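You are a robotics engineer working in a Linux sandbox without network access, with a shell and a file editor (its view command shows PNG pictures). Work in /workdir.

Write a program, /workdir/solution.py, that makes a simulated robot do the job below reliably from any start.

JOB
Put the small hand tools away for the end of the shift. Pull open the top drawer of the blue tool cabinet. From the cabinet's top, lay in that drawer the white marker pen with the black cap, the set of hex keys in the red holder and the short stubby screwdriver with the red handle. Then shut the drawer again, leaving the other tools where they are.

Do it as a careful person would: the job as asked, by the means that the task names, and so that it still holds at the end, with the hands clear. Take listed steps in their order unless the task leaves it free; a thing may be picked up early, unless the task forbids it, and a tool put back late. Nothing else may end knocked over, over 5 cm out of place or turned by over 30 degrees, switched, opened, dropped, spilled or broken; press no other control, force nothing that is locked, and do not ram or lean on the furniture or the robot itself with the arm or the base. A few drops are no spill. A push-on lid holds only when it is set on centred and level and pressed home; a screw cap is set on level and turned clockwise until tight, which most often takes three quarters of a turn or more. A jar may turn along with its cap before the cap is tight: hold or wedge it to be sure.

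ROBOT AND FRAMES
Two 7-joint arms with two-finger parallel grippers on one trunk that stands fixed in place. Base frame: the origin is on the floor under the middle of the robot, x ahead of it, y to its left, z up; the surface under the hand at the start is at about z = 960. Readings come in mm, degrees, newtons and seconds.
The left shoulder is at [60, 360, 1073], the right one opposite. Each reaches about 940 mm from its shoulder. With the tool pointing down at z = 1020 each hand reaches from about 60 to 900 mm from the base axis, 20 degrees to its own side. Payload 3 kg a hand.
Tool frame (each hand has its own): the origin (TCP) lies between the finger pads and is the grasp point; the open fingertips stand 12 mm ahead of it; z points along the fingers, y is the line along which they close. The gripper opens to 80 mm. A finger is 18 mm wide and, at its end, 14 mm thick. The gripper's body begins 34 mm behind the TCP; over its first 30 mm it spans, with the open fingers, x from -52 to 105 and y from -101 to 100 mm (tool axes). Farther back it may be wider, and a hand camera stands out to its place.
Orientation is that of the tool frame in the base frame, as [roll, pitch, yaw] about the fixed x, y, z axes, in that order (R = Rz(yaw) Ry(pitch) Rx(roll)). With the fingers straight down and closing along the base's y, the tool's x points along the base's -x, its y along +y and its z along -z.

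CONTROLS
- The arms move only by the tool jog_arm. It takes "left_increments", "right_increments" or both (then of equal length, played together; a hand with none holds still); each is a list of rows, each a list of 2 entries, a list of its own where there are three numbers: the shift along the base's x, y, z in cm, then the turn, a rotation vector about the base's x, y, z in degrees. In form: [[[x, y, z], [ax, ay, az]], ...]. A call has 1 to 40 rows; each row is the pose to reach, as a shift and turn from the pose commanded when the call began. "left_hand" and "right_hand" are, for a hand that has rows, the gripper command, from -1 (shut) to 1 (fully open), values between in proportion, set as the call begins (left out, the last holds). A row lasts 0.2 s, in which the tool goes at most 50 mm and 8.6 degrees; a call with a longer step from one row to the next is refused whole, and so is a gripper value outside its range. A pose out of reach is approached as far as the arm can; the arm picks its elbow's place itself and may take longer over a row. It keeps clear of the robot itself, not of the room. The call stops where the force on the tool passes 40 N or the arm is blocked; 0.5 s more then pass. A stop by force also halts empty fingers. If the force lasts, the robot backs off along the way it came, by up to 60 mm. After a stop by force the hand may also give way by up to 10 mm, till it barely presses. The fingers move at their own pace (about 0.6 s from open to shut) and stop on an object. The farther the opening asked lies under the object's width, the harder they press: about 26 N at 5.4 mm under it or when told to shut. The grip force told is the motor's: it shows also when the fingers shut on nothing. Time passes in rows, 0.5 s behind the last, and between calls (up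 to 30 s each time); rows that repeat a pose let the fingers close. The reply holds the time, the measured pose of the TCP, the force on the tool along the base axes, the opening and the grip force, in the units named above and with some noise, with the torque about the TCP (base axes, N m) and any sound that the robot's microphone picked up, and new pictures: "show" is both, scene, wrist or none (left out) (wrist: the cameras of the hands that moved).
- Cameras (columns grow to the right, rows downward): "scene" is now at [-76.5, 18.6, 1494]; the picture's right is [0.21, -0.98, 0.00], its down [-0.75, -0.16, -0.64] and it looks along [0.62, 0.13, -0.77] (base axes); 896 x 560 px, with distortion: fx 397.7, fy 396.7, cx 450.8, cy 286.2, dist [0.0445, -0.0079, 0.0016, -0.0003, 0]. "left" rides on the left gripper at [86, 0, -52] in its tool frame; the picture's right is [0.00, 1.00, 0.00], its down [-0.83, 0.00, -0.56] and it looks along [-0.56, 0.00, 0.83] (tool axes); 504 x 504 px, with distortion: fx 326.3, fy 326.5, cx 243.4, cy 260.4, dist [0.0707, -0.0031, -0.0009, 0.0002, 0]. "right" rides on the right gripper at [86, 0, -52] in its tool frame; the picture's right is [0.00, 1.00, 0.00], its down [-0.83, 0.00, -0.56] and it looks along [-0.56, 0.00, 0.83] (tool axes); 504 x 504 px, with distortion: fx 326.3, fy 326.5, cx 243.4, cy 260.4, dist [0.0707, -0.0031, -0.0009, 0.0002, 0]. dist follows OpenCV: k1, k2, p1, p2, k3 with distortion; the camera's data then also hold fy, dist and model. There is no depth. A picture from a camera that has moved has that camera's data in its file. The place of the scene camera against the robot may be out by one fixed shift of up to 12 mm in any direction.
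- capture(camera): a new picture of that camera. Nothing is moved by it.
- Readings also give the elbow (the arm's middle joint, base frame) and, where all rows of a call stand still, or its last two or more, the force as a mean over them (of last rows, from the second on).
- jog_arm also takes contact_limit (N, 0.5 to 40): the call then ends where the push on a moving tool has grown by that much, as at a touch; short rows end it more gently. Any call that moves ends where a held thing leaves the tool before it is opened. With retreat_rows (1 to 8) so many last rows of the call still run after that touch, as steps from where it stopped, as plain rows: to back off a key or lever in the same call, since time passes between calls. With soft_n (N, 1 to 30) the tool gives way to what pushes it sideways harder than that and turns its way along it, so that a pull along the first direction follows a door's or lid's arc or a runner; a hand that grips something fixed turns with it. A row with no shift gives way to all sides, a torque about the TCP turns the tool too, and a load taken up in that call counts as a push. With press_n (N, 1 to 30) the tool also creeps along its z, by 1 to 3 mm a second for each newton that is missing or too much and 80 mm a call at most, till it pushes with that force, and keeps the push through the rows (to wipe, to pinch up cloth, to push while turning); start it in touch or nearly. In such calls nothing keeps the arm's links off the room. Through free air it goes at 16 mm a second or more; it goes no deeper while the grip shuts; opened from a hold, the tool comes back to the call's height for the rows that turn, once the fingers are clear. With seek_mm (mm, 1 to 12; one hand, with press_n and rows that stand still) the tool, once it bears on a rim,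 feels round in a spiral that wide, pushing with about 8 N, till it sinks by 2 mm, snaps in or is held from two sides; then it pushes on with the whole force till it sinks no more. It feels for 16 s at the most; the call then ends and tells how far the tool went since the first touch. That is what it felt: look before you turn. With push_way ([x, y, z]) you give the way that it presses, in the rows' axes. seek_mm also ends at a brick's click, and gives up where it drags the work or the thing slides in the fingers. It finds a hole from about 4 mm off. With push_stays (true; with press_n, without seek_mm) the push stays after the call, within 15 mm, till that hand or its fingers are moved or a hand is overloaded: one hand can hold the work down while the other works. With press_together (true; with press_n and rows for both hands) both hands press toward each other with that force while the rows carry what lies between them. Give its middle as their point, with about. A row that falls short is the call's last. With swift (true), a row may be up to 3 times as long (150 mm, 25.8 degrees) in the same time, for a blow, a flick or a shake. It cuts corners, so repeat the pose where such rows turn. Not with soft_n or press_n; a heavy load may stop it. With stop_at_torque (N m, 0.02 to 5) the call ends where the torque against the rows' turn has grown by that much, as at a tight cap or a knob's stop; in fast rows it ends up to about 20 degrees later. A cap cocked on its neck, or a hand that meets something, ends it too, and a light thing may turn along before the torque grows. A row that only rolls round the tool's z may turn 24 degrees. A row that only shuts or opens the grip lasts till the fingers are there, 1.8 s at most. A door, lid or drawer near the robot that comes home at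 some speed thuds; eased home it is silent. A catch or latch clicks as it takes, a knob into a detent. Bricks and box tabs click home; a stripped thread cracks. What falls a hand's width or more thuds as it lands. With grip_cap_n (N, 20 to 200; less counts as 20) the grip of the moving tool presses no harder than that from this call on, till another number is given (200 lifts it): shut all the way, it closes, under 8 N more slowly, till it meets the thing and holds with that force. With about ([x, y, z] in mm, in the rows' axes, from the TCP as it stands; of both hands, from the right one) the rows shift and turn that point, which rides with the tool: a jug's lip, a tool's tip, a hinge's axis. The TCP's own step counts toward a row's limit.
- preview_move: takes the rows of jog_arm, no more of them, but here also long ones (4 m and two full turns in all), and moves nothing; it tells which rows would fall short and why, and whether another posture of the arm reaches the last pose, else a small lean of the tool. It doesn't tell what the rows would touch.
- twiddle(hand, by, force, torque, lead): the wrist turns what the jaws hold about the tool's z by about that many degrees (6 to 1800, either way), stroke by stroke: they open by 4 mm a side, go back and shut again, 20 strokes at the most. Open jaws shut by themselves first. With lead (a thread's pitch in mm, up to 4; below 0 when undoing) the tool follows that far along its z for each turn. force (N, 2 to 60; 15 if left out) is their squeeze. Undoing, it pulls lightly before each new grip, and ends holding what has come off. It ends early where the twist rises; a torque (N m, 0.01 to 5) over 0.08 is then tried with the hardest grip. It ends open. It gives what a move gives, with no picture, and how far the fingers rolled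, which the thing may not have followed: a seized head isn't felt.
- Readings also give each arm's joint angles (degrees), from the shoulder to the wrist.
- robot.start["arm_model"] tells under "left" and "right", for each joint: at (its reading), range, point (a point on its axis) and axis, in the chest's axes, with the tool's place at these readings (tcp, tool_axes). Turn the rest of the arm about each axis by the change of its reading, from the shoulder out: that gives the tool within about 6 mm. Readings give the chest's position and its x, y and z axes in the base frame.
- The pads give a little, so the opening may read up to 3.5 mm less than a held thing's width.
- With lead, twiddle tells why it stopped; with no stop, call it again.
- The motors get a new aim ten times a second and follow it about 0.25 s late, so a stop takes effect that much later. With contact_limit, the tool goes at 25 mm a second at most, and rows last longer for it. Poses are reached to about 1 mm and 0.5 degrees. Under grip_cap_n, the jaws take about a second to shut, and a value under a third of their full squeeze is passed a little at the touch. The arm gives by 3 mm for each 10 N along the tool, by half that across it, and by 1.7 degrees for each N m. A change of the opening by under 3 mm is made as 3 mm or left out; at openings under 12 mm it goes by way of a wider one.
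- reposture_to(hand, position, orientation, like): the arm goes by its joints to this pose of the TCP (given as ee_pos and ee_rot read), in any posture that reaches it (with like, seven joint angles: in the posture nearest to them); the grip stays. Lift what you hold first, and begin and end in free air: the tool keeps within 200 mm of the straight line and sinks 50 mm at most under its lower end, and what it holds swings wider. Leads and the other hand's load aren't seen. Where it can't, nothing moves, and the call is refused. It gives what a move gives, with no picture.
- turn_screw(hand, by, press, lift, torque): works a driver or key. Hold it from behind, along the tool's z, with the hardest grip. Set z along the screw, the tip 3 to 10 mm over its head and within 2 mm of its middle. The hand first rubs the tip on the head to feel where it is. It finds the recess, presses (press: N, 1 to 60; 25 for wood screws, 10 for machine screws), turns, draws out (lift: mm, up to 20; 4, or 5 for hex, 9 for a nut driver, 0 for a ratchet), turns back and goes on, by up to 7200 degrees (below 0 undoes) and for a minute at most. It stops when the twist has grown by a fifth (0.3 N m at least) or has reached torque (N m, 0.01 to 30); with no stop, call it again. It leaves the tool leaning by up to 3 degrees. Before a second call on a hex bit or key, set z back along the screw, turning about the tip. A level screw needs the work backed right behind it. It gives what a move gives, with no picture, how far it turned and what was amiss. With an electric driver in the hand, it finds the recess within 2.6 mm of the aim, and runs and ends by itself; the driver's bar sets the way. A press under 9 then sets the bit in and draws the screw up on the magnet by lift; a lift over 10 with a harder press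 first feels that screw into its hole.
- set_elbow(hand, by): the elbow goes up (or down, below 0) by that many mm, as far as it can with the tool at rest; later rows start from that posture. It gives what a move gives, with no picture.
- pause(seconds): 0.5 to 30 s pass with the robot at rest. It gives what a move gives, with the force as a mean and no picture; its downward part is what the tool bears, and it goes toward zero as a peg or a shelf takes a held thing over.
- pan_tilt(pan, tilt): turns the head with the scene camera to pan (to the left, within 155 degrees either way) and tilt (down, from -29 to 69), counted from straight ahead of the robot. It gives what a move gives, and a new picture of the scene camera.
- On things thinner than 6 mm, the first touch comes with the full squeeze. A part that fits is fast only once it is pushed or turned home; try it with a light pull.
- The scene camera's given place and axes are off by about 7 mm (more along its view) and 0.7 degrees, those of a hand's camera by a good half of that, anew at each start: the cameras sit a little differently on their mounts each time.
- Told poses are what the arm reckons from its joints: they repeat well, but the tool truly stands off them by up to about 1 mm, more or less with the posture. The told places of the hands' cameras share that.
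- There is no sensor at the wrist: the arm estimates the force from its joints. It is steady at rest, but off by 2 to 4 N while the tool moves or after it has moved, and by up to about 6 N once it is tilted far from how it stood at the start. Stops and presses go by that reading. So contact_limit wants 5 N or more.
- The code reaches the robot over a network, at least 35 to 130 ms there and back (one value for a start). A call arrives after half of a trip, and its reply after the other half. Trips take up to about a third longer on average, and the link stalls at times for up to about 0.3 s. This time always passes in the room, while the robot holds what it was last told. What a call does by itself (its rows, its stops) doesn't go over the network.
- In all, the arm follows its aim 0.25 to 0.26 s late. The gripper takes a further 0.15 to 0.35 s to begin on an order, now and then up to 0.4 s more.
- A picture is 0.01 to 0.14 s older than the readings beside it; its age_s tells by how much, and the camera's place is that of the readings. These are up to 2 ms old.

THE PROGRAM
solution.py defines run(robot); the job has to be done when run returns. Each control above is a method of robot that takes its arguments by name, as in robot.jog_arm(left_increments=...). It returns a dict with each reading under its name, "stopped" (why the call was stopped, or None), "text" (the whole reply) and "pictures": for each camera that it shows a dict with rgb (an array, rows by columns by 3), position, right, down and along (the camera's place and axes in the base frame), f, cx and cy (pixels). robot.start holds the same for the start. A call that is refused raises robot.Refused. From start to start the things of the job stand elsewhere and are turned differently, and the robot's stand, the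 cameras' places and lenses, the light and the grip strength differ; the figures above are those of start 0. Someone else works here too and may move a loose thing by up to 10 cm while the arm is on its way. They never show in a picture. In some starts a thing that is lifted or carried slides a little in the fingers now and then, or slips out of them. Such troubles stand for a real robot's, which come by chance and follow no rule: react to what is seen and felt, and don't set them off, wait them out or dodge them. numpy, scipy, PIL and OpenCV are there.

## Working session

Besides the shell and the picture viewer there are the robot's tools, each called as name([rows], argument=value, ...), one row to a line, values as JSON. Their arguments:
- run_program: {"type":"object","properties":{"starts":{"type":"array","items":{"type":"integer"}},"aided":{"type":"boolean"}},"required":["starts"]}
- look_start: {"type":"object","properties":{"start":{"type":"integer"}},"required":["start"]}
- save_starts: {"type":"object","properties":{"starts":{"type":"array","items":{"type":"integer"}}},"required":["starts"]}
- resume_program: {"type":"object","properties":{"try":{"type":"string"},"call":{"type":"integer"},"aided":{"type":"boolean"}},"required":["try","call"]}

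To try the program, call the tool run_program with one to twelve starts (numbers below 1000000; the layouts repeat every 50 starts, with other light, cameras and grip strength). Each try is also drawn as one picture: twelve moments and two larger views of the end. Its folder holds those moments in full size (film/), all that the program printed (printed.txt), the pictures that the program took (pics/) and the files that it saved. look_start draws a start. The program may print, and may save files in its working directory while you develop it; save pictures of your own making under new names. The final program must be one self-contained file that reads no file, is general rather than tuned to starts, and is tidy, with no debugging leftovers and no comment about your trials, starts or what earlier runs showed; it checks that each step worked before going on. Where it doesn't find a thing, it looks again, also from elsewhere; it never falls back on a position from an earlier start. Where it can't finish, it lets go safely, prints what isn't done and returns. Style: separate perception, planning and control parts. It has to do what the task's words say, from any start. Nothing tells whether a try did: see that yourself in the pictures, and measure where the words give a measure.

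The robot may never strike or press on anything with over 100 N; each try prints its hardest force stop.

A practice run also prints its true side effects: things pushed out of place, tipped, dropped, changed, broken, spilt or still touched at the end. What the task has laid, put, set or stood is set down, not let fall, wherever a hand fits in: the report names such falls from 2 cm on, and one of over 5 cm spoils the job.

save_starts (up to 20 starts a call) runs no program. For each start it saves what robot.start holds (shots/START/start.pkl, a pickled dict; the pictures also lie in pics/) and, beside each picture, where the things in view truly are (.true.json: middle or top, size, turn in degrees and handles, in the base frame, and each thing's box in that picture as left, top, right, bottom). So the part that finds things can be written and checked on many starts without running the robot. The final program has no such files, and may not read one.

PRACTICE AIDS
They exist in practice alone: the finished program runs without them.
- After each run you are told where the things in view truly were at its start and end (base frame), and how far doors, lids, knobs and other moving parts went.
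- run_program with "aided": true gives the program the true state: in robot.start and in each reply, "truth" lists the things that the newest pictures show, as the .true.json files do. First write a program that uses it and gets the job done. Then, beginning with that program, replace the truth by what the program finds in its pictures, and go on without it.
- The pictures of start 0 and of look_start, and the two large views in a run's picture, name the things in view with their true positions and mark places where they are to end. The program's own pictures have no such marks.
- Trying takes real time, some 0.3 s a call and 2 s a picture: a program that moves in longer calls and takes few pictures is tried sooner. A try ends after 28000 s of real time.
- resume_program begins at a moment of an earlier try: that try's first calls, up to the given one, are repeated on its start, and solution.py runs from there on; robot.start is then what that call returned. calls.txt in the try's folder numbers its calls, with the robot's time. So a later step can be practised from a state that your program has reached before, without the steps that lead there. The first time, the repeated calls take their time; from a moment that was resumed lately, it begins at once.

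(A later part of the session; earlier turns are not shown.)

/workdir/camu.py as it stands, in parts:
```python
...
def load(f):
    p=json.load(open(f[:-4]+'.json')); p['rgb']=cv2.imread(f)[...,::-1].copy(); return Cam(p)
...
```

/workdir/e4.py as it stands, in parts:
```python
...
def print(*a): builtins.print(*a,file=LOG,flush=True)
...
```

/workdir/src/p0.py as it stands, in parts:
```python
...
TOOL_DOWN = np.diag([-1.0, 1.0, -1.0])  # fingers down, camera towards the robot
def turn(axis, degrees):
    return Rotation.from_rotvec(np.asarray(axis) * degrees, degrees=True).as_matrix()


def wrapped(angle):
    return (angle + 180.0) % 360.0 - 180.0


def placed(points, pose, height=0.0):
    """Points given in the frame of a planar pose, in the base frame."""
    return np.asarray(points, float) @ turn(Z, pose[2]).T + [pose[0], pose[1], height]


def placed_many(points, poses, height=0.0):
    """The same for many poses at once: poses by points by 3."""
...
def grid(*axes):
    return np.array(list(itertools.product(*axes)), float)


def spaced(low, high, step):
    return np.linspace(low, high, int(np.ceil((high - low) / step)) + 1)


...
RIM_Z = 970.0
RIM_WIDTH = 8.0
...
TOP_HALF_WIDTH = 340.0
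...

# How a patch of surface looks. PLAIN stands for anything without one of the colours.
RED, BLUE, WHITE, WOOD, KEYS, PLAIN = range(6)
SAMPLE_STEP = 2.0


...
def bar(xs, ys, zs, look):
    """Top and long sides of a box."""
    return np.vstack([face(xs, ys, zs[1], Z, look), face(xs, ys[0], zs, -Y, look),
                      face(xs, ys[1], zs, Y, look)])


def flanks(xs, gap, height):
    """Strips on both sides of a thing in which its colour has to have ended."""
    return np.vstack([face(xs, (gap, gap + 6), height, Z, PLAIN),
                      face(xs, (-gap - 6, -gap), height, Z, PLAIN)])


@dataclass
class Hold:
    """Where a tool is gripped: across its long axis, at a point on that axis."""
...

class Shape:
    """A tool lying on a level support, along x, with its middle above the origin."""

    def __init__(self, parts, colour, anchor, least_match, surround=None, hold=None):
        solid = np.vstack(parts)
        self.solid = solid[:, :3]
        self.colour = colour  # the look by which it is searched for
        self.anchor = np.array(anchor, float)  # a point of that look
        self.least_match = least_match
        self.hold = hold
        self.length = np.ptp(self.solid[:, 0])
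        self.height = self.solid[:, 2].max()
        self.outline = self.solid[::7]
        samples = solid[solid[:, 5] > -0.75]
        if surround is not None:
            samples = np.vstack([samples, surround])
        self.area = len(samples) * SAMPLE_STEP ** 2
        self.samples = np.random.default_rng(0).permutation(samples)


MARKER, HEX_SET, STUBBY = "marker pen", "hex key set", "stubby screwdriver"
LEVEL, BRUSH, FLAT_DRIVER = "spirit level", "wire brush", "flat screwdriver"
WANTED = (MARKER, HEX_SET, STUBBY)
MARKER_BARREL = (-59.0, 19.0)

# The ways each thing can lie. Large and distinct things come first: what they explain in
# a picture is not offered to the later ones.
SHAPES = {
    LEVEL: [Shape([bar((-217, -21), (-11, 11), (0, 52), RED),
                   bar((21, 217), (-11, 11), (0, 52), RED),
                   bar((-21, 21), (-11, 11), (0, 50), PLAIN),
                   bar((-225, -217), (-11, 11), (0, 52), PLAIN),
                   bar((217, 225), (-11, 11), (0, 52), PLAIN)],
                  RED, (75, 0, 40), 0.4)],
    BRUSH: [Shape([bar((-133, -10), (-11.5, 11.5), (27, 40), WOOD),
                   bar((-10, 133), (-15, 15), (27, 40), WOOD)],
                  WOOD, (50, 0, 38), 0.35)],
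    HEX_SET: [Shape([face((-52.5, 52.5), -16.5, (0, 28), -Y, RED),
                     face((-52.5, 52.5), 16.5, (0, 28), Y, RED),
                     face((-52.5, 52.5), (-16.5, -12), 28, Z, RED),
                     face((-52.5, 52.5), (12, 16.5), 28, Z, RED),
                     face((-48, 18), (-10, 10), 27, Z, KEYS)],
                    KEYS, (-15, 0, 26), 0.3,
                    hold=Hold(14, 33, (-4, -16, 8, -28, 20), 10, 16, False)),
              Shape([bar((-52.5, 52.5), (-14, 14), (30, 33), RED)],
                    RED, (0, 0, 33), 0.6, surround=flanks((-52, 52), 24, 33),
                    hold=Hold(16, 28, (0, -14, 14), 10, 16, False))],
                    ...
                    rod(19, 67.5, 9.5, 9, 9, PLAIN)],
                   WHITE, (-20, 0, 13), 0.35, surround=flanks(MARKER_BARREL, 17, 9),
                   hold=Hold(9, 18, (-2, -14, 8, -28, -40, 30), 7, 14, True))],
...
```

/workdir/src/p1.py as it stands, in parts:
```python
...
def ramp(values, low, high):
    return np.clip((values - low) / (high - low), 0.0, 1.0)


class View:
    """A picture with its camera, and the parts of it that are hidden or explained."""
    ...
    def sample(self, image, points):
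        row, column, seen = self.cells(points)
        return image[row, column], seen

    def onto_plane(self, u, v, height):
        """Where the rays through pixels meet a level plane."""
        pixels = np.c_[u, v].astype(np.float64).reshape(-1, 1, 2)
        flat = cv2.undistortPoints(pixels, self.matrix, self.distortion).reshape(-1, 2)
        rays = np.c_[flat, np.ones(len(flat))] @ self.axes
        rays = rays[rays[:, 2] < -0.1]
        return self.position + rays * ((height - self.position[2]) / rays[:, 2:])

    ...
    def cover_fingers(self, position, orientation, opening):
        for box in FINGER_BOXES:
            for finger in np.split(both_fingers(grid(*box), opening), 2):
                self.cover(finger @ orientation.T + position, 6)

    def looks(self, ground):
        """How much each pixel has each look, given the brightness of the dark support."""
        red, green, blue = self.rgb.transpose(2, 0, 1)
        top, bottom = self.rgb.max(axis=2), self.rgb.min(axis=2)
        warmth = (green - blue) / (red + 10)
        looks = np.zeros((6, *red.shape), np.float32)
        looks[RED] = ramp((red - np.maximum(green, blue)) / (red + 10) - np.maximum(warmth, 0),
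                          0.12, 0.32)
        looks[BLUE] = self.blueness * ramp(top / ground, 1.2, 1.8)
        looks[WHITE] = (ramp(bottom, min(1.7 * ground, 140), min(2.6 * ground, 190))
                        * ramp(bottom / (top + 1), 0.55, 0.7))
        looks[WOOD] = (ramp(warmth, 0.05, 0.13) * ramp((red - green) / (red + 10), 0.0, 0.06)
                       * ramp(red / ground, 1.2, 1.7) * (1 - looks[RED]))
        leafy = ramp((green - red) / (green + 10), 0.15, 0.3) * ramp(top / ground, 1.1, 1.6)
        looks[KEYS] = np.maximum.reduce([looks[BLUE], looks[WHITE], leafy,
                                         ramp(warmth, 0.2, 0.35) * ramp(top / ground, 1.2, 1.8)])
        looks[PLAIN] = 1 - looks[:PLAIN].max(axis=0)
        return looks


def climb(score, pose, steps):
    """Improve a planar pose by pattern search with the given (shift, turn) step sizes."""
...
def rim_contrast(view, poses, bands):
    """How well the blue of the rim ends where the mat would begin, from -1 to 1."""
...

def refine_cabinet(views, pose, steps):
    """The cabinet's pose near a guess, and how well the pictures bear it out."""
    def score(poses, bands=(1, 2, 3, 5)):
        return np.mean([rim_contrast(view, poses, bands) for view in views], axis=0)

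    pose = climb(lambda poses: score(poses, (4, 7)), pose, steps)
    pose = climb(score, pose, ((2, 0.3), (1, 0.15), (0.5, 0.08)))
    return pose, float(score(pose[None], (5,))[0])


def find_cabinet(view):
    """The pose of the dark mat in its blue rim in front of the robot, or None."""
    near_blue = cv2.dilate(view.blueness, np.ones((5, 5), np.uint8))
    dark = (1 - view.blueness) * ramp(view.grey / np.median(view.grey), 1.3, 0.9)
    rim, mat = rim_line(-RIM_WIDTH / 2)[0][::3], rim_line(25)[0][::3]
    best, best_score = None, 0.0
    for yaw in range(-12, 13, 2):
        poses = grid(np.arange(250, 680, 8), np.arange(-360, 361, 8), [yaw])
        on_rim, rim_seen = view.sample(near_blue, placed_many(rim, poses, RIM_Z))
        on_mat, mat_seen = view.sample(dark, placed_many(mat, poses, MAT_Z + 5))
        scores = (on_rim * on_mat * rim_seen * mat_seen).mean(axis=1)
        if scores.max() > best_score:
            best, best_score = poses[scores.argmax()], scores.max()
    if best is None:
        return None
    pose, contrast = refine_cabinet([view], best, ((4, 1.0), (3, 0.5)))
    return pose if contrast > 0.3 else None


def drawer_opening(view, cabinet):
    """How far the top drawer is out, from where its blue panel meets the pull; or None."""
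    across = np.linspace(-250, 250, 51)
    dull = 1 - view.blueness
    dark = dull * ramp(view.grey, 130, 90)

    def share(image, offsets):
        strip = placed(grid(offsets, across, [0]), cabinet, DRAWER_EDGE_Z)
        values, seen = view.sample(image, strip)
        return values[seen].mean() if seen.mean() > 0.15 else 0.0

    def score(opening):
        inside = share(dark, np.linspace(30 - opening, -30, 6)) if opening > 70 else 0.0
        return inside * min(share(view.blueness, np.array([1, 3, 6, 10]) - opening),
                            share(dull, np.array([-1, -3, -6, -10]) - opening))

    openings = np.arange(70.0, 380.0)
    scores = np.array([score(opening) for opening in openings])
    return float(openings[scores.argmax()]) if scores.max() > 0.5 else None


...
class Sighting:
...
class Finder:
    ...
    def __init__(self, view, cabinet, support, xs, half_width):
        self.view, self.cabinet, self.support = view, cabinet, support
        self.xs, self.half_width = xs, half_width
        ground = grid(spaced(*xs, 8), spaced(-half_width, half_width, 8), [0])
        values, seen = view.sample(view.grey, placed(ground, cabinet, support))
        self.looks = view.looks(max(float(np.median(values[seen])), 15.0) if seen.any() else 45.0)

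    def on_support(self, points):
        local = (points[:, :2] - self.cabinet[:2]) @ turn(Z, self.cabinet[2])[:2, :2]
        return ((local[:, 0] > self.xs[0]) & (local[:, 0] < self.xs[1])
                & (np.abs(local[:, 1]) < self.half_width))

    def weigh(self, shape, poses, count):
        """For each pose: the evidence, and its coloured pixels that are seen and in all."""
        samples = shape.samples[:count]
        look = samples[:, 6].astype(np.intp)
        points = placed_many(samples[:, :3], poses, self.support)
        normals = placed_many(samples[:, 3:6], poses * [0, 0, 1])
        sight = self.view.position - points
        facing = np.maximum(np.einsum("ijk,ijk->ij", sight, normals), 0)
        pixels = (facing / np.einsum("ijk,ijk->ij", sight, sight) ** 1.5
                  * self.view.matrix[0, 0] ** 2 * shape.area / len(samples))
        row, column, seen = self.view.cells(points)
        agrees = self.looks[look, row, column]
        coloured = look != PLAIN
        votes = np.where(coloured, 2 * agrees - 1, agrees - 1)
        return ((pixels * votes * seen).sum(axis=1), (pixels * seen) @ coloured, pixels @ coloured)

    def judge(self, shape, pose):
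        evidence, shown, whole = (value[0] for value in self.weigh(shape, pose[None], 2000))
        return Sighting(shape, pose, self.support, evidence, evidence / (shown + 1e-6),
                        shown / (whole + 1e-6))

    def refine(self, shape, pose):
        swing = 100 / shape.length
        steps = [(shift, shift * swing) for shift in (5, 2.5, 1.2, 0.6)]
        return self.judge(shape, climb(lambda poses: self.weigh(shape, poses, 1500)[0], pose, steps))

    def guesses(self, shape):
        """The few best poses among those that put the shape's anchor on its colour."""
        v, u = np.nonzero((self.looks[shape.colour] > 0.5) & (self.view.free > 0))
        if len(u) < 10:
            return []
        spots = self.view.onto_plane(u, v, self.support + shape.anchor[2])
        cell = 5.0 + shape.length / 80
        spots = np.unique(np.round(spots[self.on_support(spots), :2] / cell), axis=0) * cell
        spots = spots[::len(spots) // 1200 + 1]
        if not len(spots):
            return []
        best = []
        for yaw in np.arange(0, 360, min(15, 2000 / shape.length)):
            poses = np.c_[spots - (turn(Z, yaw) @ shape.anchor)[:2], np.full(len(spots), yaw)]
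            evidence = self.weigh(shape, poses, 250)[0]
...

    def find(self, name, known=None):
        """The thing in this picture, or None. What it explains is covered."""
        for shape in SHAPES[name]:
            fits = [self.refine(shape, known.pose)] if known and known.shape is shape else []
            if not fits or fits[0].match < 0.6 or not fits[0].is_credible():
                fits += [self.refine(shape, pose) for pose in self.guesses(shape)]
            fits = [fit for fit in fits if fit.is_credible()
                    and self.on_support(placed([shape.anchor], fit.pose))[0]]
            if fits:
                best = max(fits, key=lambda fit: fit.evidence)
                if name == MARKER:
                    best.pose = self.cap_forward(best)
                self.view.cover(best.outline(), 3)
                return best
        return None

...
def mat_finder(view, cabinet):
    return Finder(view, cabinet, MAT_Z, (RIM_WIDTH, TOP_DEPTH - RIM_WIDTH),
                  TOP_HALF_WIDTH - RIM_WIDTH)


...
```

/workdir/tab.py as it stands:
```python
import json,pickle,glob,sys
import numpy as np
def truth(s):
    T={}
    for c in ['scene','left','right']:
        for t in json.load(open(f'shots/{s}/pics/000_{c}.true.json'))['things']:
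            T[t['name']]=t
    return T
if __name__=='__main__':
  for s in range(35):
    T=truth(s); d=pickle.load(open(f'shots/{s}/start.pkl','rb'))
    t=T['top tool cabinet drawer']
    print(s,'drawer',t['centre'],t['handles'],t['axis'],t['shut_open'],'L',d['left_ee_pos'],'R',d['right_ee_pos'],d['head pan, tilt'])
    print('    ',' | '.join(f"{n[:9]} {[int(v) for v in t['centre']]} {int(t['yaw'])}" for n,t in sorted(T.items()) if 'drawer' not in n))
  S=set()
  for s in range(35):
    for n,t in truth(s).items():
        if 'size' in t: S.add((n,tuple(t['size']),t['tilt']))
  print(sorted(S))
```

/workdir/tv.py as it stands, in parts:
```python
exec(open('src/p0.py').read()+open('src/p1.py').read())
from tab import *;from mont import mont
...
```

View /workdir/v/b.png

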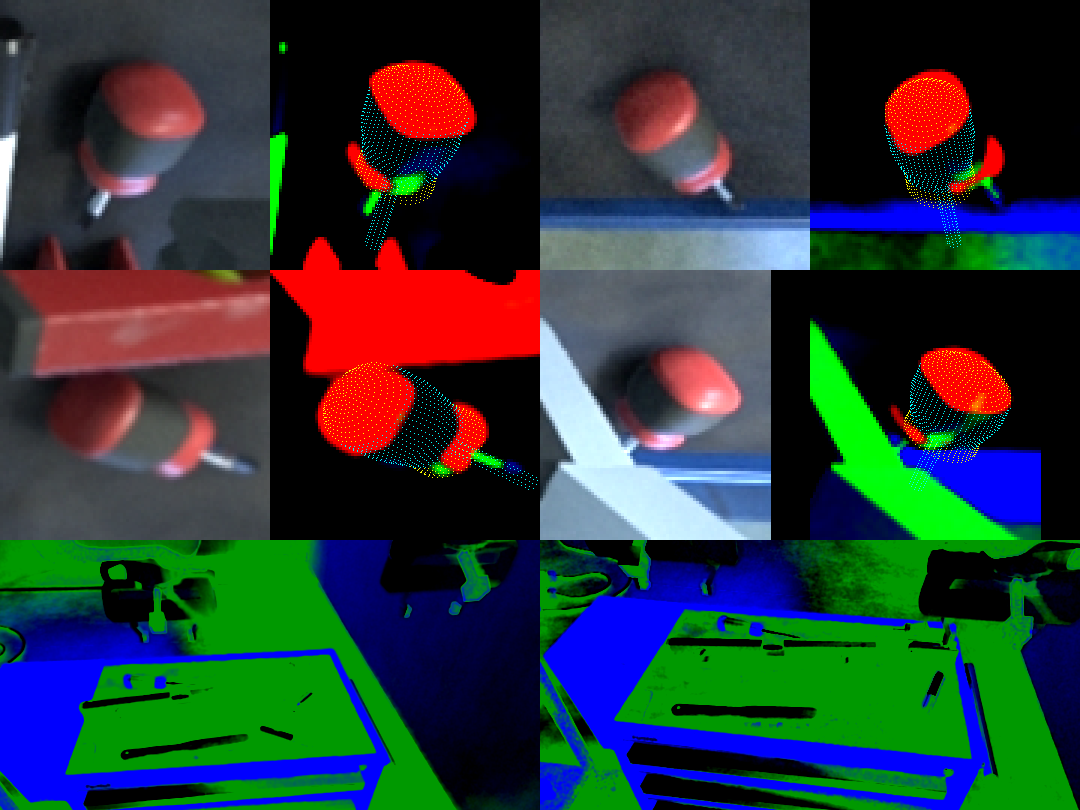

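```bash
cd /workdir/src; python3 - <<'E'
s=open('p0.py').read()
a=s.index("def flanks(");b=s.index("@dataclass\nclass Hold")
s=s[:a]+s[b:]
a=s.index("class Shape:");b=s.index("MARKER, HEX_SET, STUBBY =")
s=s[:a]+'''class Shape:
    """A tool lying on a level support, along x, with its middle above the origin."""

    def __init__(self, parts, colour, anchor, least_match, clue=None, hold=None):
        self.samples = np.vstack(parts)
        self.solid = self.samples[:, :3]
        self.colour = colour  # its main look
        self.clue = colour if clue is None else clue  # the look by which it is searched for
        self.anchor = np.array(anchor, float)  # a point with that look
        self.least_match = least_match
        self.hold = hold
        self.length = np.ptp(self.solid[:, 0])
        self.height = self.solid[:, 2].max()
        self.outline = self.solid[::7]
        self.aspects = {}

    def aspect(self, sight):
        """Points and looks of what is visible from a direction, in random order.

        Each stands for the same area of the picture. Small things get a plain border, in
        which their colour has to have ended.
        """
        key = tuple(np.round(8 * sight / np.linalg.norm(sight)).astype(int))
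        if key not in self.aspects:
            towards = np.array(key) / np.linalg.norm(key)
            across = np.cross(towards, X if abs(towards[0]) < 0.7 else Y)
            across /= np.linalg.norm(across)
            plane = np.array([across, np.cross(towards, across)])
            front = self.samples[self.samples[:, 3:6] @ towards > 0]
            front = front[np.argsort(-front[:, :3] @ towards)]
            cells = np.floor(front[:, :3] @ plane.T / ASPECT_CELL).astype(int)
            low = cells.min(axis=0) - 5
            cells, first = np.unique(cells - low, axis=0, return_index=True)
            points, looks = front[first, :3], front[first, 6]
            middles = (cells + low + 0.5) * ASPECT_CELL
            points = points + (middles - points @ plane.T) @ plane
            if self.length < 150:
                filled = np.zeros(cells.max(axis=0) + 6, np.uint8)
                filled[tuple(cells.T)] = 1
                ring = np.argwhere(cv2.dilate(filled, np.ones((7, 7), np.uint8))
                                   > cv2.dilate(filled, np.ones((3, 3), np.uint8)))
                nearest = np.linalg.norm(ring[:, None] - cells, axis=2).argmin(axis=1)
                border = points[nearest] + (ring - cells[nearest]) * ASPECT_CELL @ plane
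                points, looks = np.vstack([points, border]), np.r_[looks, np.full(len(ring), PLAIN)]
            order = np.random.default_rng(0).permutation(len(points))
            self.aspects[key] = points[order], looks[order].astype(np.intp)
        return self.aspects[key]


'''+s[b:]
s=s.replace("SAMPLE_STEP = 2.0\n","SAMPLE_STEP = 1.5\nASPECT_CELL = 2.0\n")
s=s.replace("PLAIN stands for anything without one of the colours.","PLAIN stands for anything but the thing's own colour.")
s=s.replace("KEYS, (-15, 0, 26), 0.3,\n","RED, (-15, 0, 26), 0.3, clue=KEYS,\n")
s=s.replace('''bar((-52.5, 52.5), (-14, 14), (30, 33), RED)],
                    RED, (0, 0, 33), 0.6, surround=flanks((-52, 52), 24, 33),''','''bar((-52.5, 52.5), (-14, 14), (0, 33), RED)],
                    RED, (0, 0, 33), 0.45,''')
s=s.replace(" surround=flanks(MARKER_BARREL, 17, 9),","")
open('p0.py','w').write(s)

s=open('p1.py').read()
a=s.index("        looks = np.zeros((6");b=s.index("        looks[BLUE]")
s=s[:a]+'''        looks = np.zeros((PLAIN, *red.shape), np.float32)
        looks[RED] = ramp((red - green - 0.5 * np.maximum(blue - red, 0)) / (red + 20)
                          - 2.5 * np.maximum(warmth - 0.03, 0), 0.08, 0.24)
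'''+s[b:]
s=s.replace("        looks[PLAIN] = 1 - looks[:PLAIN].max(axis=0)\n","")
a=s.index("def find_cabinet(");b=s.index("def drawer_opening(")
s=s[:a]+'''def find_cabinet(view):
    """The rough pose of the dark mat in its blue rim, from a distant view; or None."""
    near_blue = cv2.dilate(view.blueness, np.ones((11, 11), np.uint8))
    dark = (1 - view.blueness) * ramp(view.grey / np.median(view.grey), 2.0, 1.3)
    across, along = np.linspace(-290, 290, 16), np.linspace(50, 400, 8)
    front, behind_front = grid([0], across, [0]), grid([RIM_WIDTH + 8], across, [0])
    sides = grid(along, (-TOP_HALF_WIDTH, TOP_HALF_WIDTH), [0])
    inside = np.vstack([grid((35, 55, 100, 250, 400), across[::2], [0]), sides * [1, 0.91, 1]])
    best, best_score = None, 0.35
    for yaw in np.arange(-12, 12.1, 1.5):
        poses = grid(np.arange(250, 680, 5), np.arange(-360, 361, 10), [yaw])
        scores = 1.0
        for image, points, power in ((view.blueness, front, 1), (dark, behind_front, 1),
                                     (near_blue, sides, 2), (dark, inside, 3)):
            values, seen = view.sample(image, placed_many(points, poses, RIM_Z))
            scores = scores * (values * seen).mean(axis=1) ** power
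        if scores.max() > best_score:
            best, best_score = poses[scores > 0.97 * scores.max()].mean(axis=0), scores.max()
    return best


'''+s[b:]
a=s.index("def refine_cabinet(");b=s.index("def find_cabinet(")
s=s[:a]+'''def refine_cabinet(views, guess):
    """The cabinet's pose from close views and a rough guess; None if the rim is not there."""
    def score(poses, bands=(1, 2, 3, 5)):
        return np.mean([rim_contrast(view, poses, bands) for view in views], axis=0)

    poses = guess + grid(np.arange(-48, 49, 4), np.arange(-48, 49, 4), np.arange(-3, 4))
    pose = poses[score(poses, (3, 6)).argmax()]
    pose = climb(score, pose, ((2, 0.3), (1, 0.15), (0.5, 0.08)))
    return pose if score(pose[None], (5,))[0] > 0.2 else None


'''+s[b:]
a=s.index("    def weigh(");b=s.index("    def find(self")
s=s[:a]+'''    def weigh(self, shape, poses, count):
        """For neighbouring poses: the evidence, and the coloured pixels seen and in all."""
        sight = self.view.position - placed([shape.anchor], poses[0], self.support)[0]
        points, looks = shape.aspect(turn(Z, -poses[0, 2]) @ sight)
        pixels = ((ASPECT_CELL * self.view.matrix[0, 0]) ** 2 / (sight @ sight)
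                  * max(1, len(points) / count))
        coloured = looks[:count] != PLAIN
        row, column, seen = self.view.cells(placed_many(points[:count], poses, self.support))
        shown = self.looks[np.where(coloured, looks[:count], shape.colour), row, column]
        votes = np.where(coloured, 2 * shown - 1, -shown)
        return (pixels * (votes * seen).sum(axis=1), pixels * (seen & coloured).sum(axis=1),
                pixels * coloured.sum())

    def judge(self, shape, pose):
        evidence, shown, whole = self.weigh(shape, pose[None], 2500)
        return Sighting(shape, pose, self.support, evidence[0], evidence[0] / (shown[0] + 1e-6),
                        shown[0] / (whole + 1e-6))

    def refine(self, shape, pose):
        swing = 120 / shape.length
        steps = [(shift, shift * swing) for shift in (5, 2.5, 1.2, 0.6)]
        return self.judge(shape, climb(lambda poses: self.weigh(shape, poses, 1500)[0], pose, steps))

    def guesses(self, shape):
        """The few best poses among those that put the shape's anchor on its clue colour."""
        v, u = np.nonzero((self.looks[shape.clue] > 0.5) & (self.view.free > 0))
        if len(u) < 10:
            return []
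        spots = self.view.onto_plane(u, v, self.support + shape.anchor[2])
        cell = 4.0 + shape.length / 80
        spots = np.unique(np.round(spots[self.on_support(spots), :2] / cell), axis=0) * cell
        spots = spots[::len(spots) // 1200 + 1]
        patches = np.floor(spots / max(80, shape.length)) @ [1, 100]
        best = []
        for patch in np.unique(patches):
            near = spots[patches == patch]
            for yaw in np.arange(0, 360, min(15, 2000 / shape.length)):
                poses = np.c_[near - (turn(Z, yaw) @ shape.anchor)[:2], np.full(len(near), yaw)]
                evidence = self.weigh(shape, poses, 350)[0]
                best.append((evidence.max(), poses[evidence.argmax()]))
        return [pose for evidence, pose in sorted(best, key=lambda b: -b[0])[:8] if evidence > 0]

'''+s[b:]
s=s.replace('''        self.looks = view.looks(max(float(np.median(values[seen])), 15.0) if seen.any() else 45.0)
''','''        self.looks = view.looks(max(float(np.median(values[seen])), 15.0) if seen.any() else 45.0)
        window = np.zeros_like(view.free)
        inner = grid(spaced(xs[0] + 8, xs[1] - 8, 20), spaced(8 - half_width, half_width - 8, 20), [5])
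        u, v, ahead = view.pixels(placed(inner, cabinet, support))
        if ahead.sum() > 2:
            cv2.fillConvexPoly(window, cv2.convexHull(np.c_[u, v][ahead].astype(np.int32)), 1)
        self.looks[BLUE] *= window  # the cabinet's own blue is no tool's
''')
open('p1.py','w').write(s)
E
cd /workdir; cat > tp.py <<'E'
import sys,time
exec(open('src/p0.py').read()+open('src/p1.py').read())
from tab import *
np.set_printoptions(suppress=True,precision=1,linewidth=200)
C=[];G={}
for s in range(int(sys.argv[1]),int(sys.argv[2])):
    d=pickle.load(open(f'shots/{s}/start.pkl','rb'));T=truth(s)
    c=T['top tool cabinet drawer']['centre'];cab=np.array([c[0]-130,c[1],0.])
    t0=time.time();v=View(d['pictures']['scene']);p=find_cabinet(v)
    if p is None or np.abs(p-cab).max()>30: print(s,'cab',p if p is None else p-cab)
    else: C.append(p-cab)
    for side in ('right','left'):
        v=View(d['pictures'][side]);v.cover_fingers(np.array(d[side+'_ee_pos']),TOOL_DOWN,80)
        F=mat_finder(v,cab);o=[]
        for n in SHAPES:
            t=T[n];tp=np.array([*t['centre'][:2],t['yaw']]);j=F.judge(SHAPES[n][0],tp)
            f=F.find(n)
            if f is None:
                if j.seen>.7:o.append(f'MISS {n[:4]} seen{j.seen:.2f} m{j.match:.2f}')
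            else:
                e=f.pose-tp;e[2]=wrapped(e[2])
                if n in(LEVEL,HEX_SET):e[2]=(e[2]+90)%180-90
                bad=np.abs(e[:2]).max()>20 or abs(e[2])>12
                if bad and j.seen>.5 or bad and n in WANTED and f.seen>.7:o.append(f"{n[:4]}{e.round().astype(int)} m{f.match:.2f} s{f.seen:.1f} ts{j.seen:.1f}")
                elif not bad: G.setdefault(n,[]).append([*e,f.match*100])
        if o:print(s,side[0],' '.join(o))
print('cab',np.mean(C,0),np.std(C,0),time.time()-t0)
for n,g in G.items():print(n,len(g),np.mean(g,0),np.std(g,0),np.min(g,0)[3])
E
python3 tp.py 0 35
```

```text
0 r stub[ -1  41 174] m0.63 s1.0 ts1.0
0 l wire[   7  -10 -180] m0.56 s0.9 ts0.9
1 r stub[-86 -15 -65] m0.53 s0.8 ts0.3
2 r mark[-11  43 180] m0.59 s1.0 ts1.0
2 l wire[   0  -24 -177] m0.94 s0.6 ts0.7
5 r stub[  3  42 176] m0.63 s1.0 ts1.0
6 l wire[  5 -81   0] m0.37 s0.7 ts1.0 mark[ -83  341 -125] m0.38 s1.0 ts0.0
7 r mark[ 37  -2 180] m0.51 s1.0 ts1.0
7 l wire[  6  -3 179] m0.57 s0.9 ts0.9
8 r stub[-120  -68  -79] m0.61 s1.0 ts0.1
8 l wire[   8  -14 -178] m0.58 s0.9 ts0.9
9 l wire[ -2  13 179] m0.42 s1.0 ts1.0
11 r stub[ -24  -40 -134] m0.62 s0.7 ts0.4
11 l stub[ -19  -43 -171] m0.64 s1.0 ts1.0
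12 l stub[ 10  49 175] m0.84 s0.8 ts0.7
14 l wire[  -9   10 -179] m0.51 s1.0 ts1.0
15 l wire[   5    7 -179] m0.57 s1.0 ts1.0 MISS mark seen0.96 m-0.64
16 r stub[-43   6 -60] m0.90 s0.7 ts0.5
16 l wire[  0   4 179] m0.51 s1.0 ts0.9
17 r stub[ -3  37 175] m0.52 s1.0 ts1.0
17 l wire[   2  -11 -178] m0.58 s0.9 ts0.9 stub[  4  44 172] m0.62 s0.7 ts0.6
18 r stub[-139  -72  -42] m0.64 s0.7 ts0.2
19 l wire[ -11    1 -180] m0.75 s0.4 ts0.5 stub[ -9   4 -21] m0.60 s0.7 ts0.6
20 l wire[  -2   -3 -180] m0.50 s1.0 ts1.0 stub[  19  -38 -177] m0.58 s1.0 ts1.0
21 r stub[-174   50  -49] m0.66 s0.8 ts0.9
25 l stub[ -19  -34 -171] m0.64 s1.0 ts1.0
26 l wire[ -4   9 180] m0.52 s1.0 ts1.0 hex [123 604 -68] m0.41 s0.8 ts0.0
27 l wire[ 12   0 178] m0.60 s0.9 ts0.9
29 l wire[  2   0 177] m0.53 s0.9 ts0.9
31 r stub[-175  199  127] m0.67 s0.5 ts1.0 mark[  7  36 180] m0.70 s1.0 ts1.0
32 r stub[-170 -168   22] m0.55 s0.9 ts0.0
32 l stub[ 24  34 170] m0.66 s1.0 ts1.0
34 l wire[   0    8 -178] m0.43 s0.7 ts0.5
cab [-3.8  1.5  0.2] [11.8 12.5  0.9] 2.157445192337036
spirit level 50 [ 0.8  0.5 -0.1 86.3] [5.4 4.7 1.9 5.3] 62.10956098508361
hex key set 38 [-3.2 -0.3  0.2 70.8] [5.  3.9 2.  7.5] 46.011817003402435
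marker pen 26 [-1.3 -0.6 -0.1 58.5] [4.  3.2 0.9 8.9] 41.6271051258123
flat screwdriver 35 [-3.2 -0.1 -3.9 72.4] [6.4 3.3 1.6 6.5] 56.15188592484375
stubby screwdriver 22 [-4.9 -0.1 -0.2 61.3] [ 5.3  4.6  5.1 11.9] 37.63158463911741
wire brush 5 [ 0.9  1.6 -0.1 59.7] [1.8 2.8 0.6 5.9] 51.99146093350856
```

```bash
cd /workdir; ls; ls src runs; cat src/p0.py
```

```text
camu.py
e1.py
e2.py
e3.py
e4.py
kin.py
lib_motion.py
mont.py
pics
runs
shots
solution.py
src
start0
t1.py
t2.py
t3.py
t4.py
t5.py
tab.py
tp.py
tv.py
v
zoom.py
runs:
002_start1
004_start0
005_start0
006_start0
007_start0
008_start5
009_start0

src:
p0.py
p1.py
"""Put the marker pen, the hex key set and the stubby screwdriver into the top drawer.

The file has five parts: models (what the cabinet, the tools and the gripper are like),
perception (where they are), planning (how to take and lay a tool), control (moving the
arms) and the job itself. Lengths are in mm, angles in degrees, forces in newtons.
A planar pose is (x, y, yaw).
"""
import itertools
from dataclasses import dataclass

import cv2
import numpy as np
from scipy.spatial.transform import Rotation

X, Y, Z = np.eye(3)
TOOL_DOWN = np.diag([-1.0, 1.0, -1.0])  # fingers down, camera towards the robot


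def turn(axis, degrees):
    return Rotation.from_rotvec(np.asarray(axis) * degrees, degrees=True).as_matrix()


def wrapped(angle):
    return (angle + 180.0) % 360.0 - 180.0


def placed(points, pose, height=0.0):
    """Points given in the frame of a planar pose, in the base frame."""
    return np.asarray(points, float) @ turn(Z, pose[2]).T + [pose[0], pose[1], height]


def placed_many(points, poses, height=0.0):
    """The same for many poses at once: poses by points by 3."""
    yaw = np.radians(poses[:, 2:3])
    cos, sin = np.cos(yaw).astype(np.float32), np.sin(yaw).astype(np.float32)
    x, y, z = points.T.astype(np.float32)
    out = np.empty((len(poses), len(points), 3), np.float32)
    out[..., 0] = cos * x - sin * y + poses[:, 0:1]
    out[..., 1] = sin * x + cos * y + poses[:, 1:2]
    out[..., 2] = z + height
    return out


def grid(*axes):
    return np.array(list(itertools.product(*axes)), float)


def spaced(low, high, step):
    return np.linspace(low, high, int(np.ceil((high - low) / step)) + 1)


# ======================================================================================
# Models
# ======================================================================================

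# The cabinet's frame lies in the middle of its front face; x points into the cabinet.
MAT_Z = 960.0
RIM_Z = 970.0
RIM_WIDTH = 8.0
TOP_DEPTH = 460.0
TOP_HALF_WIDTH = 340.0
DRAWER_FLOOR_Z = 852.0
DRAWER_EDGE_Z = 930.0
DRAWER_HALF_WIDTH = 283.0  # inside
PANEL_THICKNESS = 18.0
PANEL_HALF_WIDTH = 315.0
PULL_DEPTH = 35.0  # the pull is an angle section: a flat top and a lip turned down
PULL_HALF_WIDTH = 291.0
PULL_HEIGHT = 24.0
PULL_MIDDLE_Z = 916.5

# How a patch of surface looks. PLAIN stands for anything but the thing's own colour.
RED, BLUE, WHITE, WOOD, KEYS, PLAIN = range(6)
SAMPLE_STEP = 1.5
ASPECT_CELL = 2.0


def rod(x0, x1, r0, r1, height, look):
    """Surface samples (point, normal, look) of a cone frustum lying along x."""
    rows = []
    slope = np.arctan2(r0 - r1, x1 - x0)
    count = int(np.ceil(np.hypot(x1 - x0, r1 - r0) / SAMPLE_STEP))
    for share in (np.arange(count) + 0.5) / count:
        radius = r0 + share * (r1 - r0)
        around = np.linspace(0, 2 * np.pi, int(2 * np.pi * radius / SAMPLE_STEP) + 3)[1:]
        rows += [[x0 + share * (x1 - x0), radius * np.cos(a), height + radius * np.sin(a),
                  np.sin(slope), np.cos(slope) * np.cos(a), np.cos(slope) * np.sin(a), look]
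                 for a in around]
    return np.array(rows)


def face(xs, ys, zs, normal, look):
    """Surface samples of a rectangle; of its three spans one is a single number."""
    axes = [[span] if np.isscalar(span) else
            spaced(span[0] + SAMPLE_STEP / 2, span[1] - SAMPLE_STEP / 2, SAMPLE_STEP)
            for span in (xs, ys, zs)]
    points = grid(*axes)
    return np.c_[points, np.tile([*normal, look], (len(points), 1))]


def bar(xs, ys, zs, look):
    """Top and long sides of a box."""
    return np.vstack([face(xs, ys, zs[1], Z, look), face(xs, ys[0], zs, -Y, look),
                      face(xs, ys[1], zs, Y, look)])


@dataclass
class Hold:
    """Where a tool is gripped: across its long axis, at a point on that axis."""
    height: float  # of the axis above the support
    width: float
    places: tuple  # along the axis, the best one first
    sure_depth: float  # the axis may lie this far ahead of the TCP for a sure grip
    last_depth: float  # and this far if nothing else is possible
    is_round: bool


class Shape:
    """A tool lying on a level support, along x, with its middle above the origin."""

    def __init__(self, parts, colour, anchor, least_match, clue=None, hold=None):
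        self.samples = np.vstack(parts)
        self.solid = self.samples[:, :3]
        self.colour = colour  # its main look
        self.clue = colour if clue is None else clue  # the look by which it is searched for
        self.anchor = np.array(anchor, float)  # a point with that look
        self.least_match = least_match
        self.hold = hold
        self.length = np.ptp(self.solid[:, 0])
        self.height = self.solid[:, 2].max()
        self.outline = self.solid[::7]
        self.aspects = {}

    def aspect(self, sight):
        """Points and looks of what is visible from a direction, in random order.

        Each stands for the same area of the picture. Small things get a plain border, in
        which their colour has to have ended.
        """
        key = tuple(np.round(8 * sight / np.linalg.norm(sight)).astype(int))
        if key not in self.aspects:
            towards = np.array(key) / np.linalg.norm(key)
            across = np.cross(towards, X if abs(towards[0]) < 0.7 else Y)
            across /= np.linalg.norm(across)
            plane = np.array([across, np.cross(towards, across)])
            front = self.samples[self.samples[:, 3:6] @ towards > 0]
            front = front[np.argsort(-front[:, :3] @ towards)]
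            cells = np.floor(front[:, :3] @ plane.T / ASPECT_CELL).astype(int)
            low = cells.min(axis=0) - 5
            cells, first = np.unique(cells - low, axis=0, return_index=True)
            points, looks = front[first, :3], front[first, 6]
            middles = (cells + low + 0.5) * ASPECT_CELL
            points = points + (middles - points @ plane.T) @ plane
            if self.length < 150:
                filled = np.zeros(cells.max(axis=0) + 6, np.uint8)
                filled[tuple(cells.T)] = 1
                ring = np.argwhere(cv2.dilate(filled, np.ones((7, 7), np.uint8))
                                   > cv2.dilate(filled, np.ones((3, 3), np.uint8)))
                nearest = np.linalg.norm(ring[:, None] - cells, axis=2).argmin(axis=1)
                border = points[nearest] + (ring - cells[nearest]) * ASPECT_CELL @ plane
                points, looks = np.vstack([points, border]), np.r_[looks, np.full(len(ring), PLAIN)]
            order = np.random.default_rng(0).permutation(len(points))
            self.aspects[key] = points[order], looks[order].astype(np.intp)
        return self.aspects[key]


MARKER, HEX_SET, STUBBY = "marker pen", "hex key set", "stubby screwdriver"
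LEVEL, BRUSH, FLAT_DRIVER = "spirit level", "wire brush", "flat screwdriver"
WANTED = (MARKER, HEX_SET, STUBBY)
MARKER_BARREL = (-59.0, 19.0)

# The ways each thing can lie. Large and distinct things come first: what they explain in
# a picture is not offered to the later ones.
SHAPES = {
    LEVEL: [Shape([bar((-217, -21), (-11, 11), (0, 52), RED),
                   bar((21, 217), (-11, 11), (0, 52), RED),
                   bar((-21, 21), (-11, 11), (0, 50), PLAIN),
                   bar((-225, -217), (-11, 11), (0, 52), PLAIN),
                   bar((217, 225), (-11, 11), (0, 52), PLAIN)],
                  RED, (75, 0, 40), 0.4)],
    BRUSH: [Shape([bar((-133, -10), (-11.5, 11.5), (27, 40), WOOD),
                   bar((-10, 133), (-15, 15), (27, 40), WOOD)],
                  WOOD, (50, 0, 38), 0.35)],
    HEX_SET: [Shape([face((-52.5, 52.5), -16.5, (0, 28), -Y, RED),
                     face((-52.5, 52.5), 16.5, (0, 28), Y, RED),
                     face((-52.5, 52.5), (-16.5, -12), 28, Z, RED),
                     face((-52.5, 52.5), (12, 16.5), 28, Z, RED),
                     face((-48, 18), (-10, 10), 27, Z, KEYS)],
                    RED, (-15, 0, 26), 0.3, clue=KEYS,
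                    hold=Hold(14, 33, (-4, -16, 8, -28, 20), 10, 16, False)),
              Shape([bar((-52.5, 52.5), (-14, 14), (0, 33), RED)],
                    RED, (0, 0, 33), 0.45,
                    hold=Hold(16, 28, (0, -14, 14), 10, 16, False))],
    STUBBY: [Shape([rod(-47.5, -46, 0, 10, 16.5, RED), rod(-46, -39, 10, 17, 16.5, RED),
                    rod(-39, -22, 17.5, 17.5, 16.5, PLAIN), rod(-22, -6, 17.5, 14, 16.5, PLAIN),
                    rod(-6, 4, 14, 14.5, 16.5, RED), rod(4, 5.5, 14, 3, 16.5, RED),
                    rod(5.5, 47.5, 3, 3, 16.5, PLAIN)],
                   RED, (-1, 0, 24), 0.2,
                   hold=Hold(16.5, 35, (-27, -32, -21), 6, 11, True))],
    FLAT_DRIVER: [Shape([rod(-107, -104, 0, 11, 15.5, BLUE), rod(-104, -92, 11, 16.5, 15.5, BLUE),
                         rod(-92, -26, 16.5, 13.5, 15.5, PLAIN), rod(-26, -4, 13.5, 13, 15.5, BLUE),
                         rod(-4, 107, 3, 3, 15.5, PLAIN)],
                        BLUE, (-15, 0, 24), 0.3)],
    MARKER: [Shape([rod(-67.5, -59, 7, 8, 9, PLAIN), rod(*MARKER_BARREL, 9, 9, 9, WHITE),
                    rod(19, 67.5, 9.5, 9, 9, PLAIN)],
                   WHITE, (-20, 0, 13), 0.35,
                   hold=Hold(9, 18, (-2, -14, 8, -28, -40, 30), 7, 14, True))],
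}

# The gripper in the tool frame, as boxes (x span, y span, z span). A finger's y counts
# outwards from its pad.
OPEN_WIDTH = 80.0
FINGERTIP = 12.5
FINGER_BOXES = [((-9, 9), (0, 14), (4, FINGERTIP)), ((-9, 9), (0, 16), (-9, 4)),
                ((-10.5, 10.5), (8, 24), (-34, -14))]
HAND_BOXES = [((-19, 20), (-95, 95), (-100, -34)), ((-19, 20), (-103, 103), (-100, -44)),
              ((-52, -22), (-18, 18), (-88, -43)),  # housing opposite the camera
              ((75, 102), (-15, 15), (-88, -47)), ((95, 111), (-15, 15), (-80, -62)),  # camera
              ((-46, 46), (-25, 25), (-200, -103)), ((-33, 33), (-95, 46), (-150, -103))]
WRIST_BEHIND = 207.0  # the wrist's centre from the TCP, along and across the tool
WRIST_ASIDE = 88.0


def box_skin(boxes, step):
    """Points on the faces of boxes."""
    skins = []
    for box in boxes:
        points = grid(*(spaced(low, high, step) for low, high in box))
        skins.append(points[np.isclose(points[:, :, None], box).any(axis=(1, 2))])
    return np.vstack(skins)


def both_fingers(finger, opening):
    one = finger + [0, opening / 2, 0]
    return np.vstack([one, one * [1, -1, 1]])


FINGER_SKIN = box_skin(FINGER_BOXES, 6)
HAND_SKIN = box_skin(HAND_BOXES, 14)
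```

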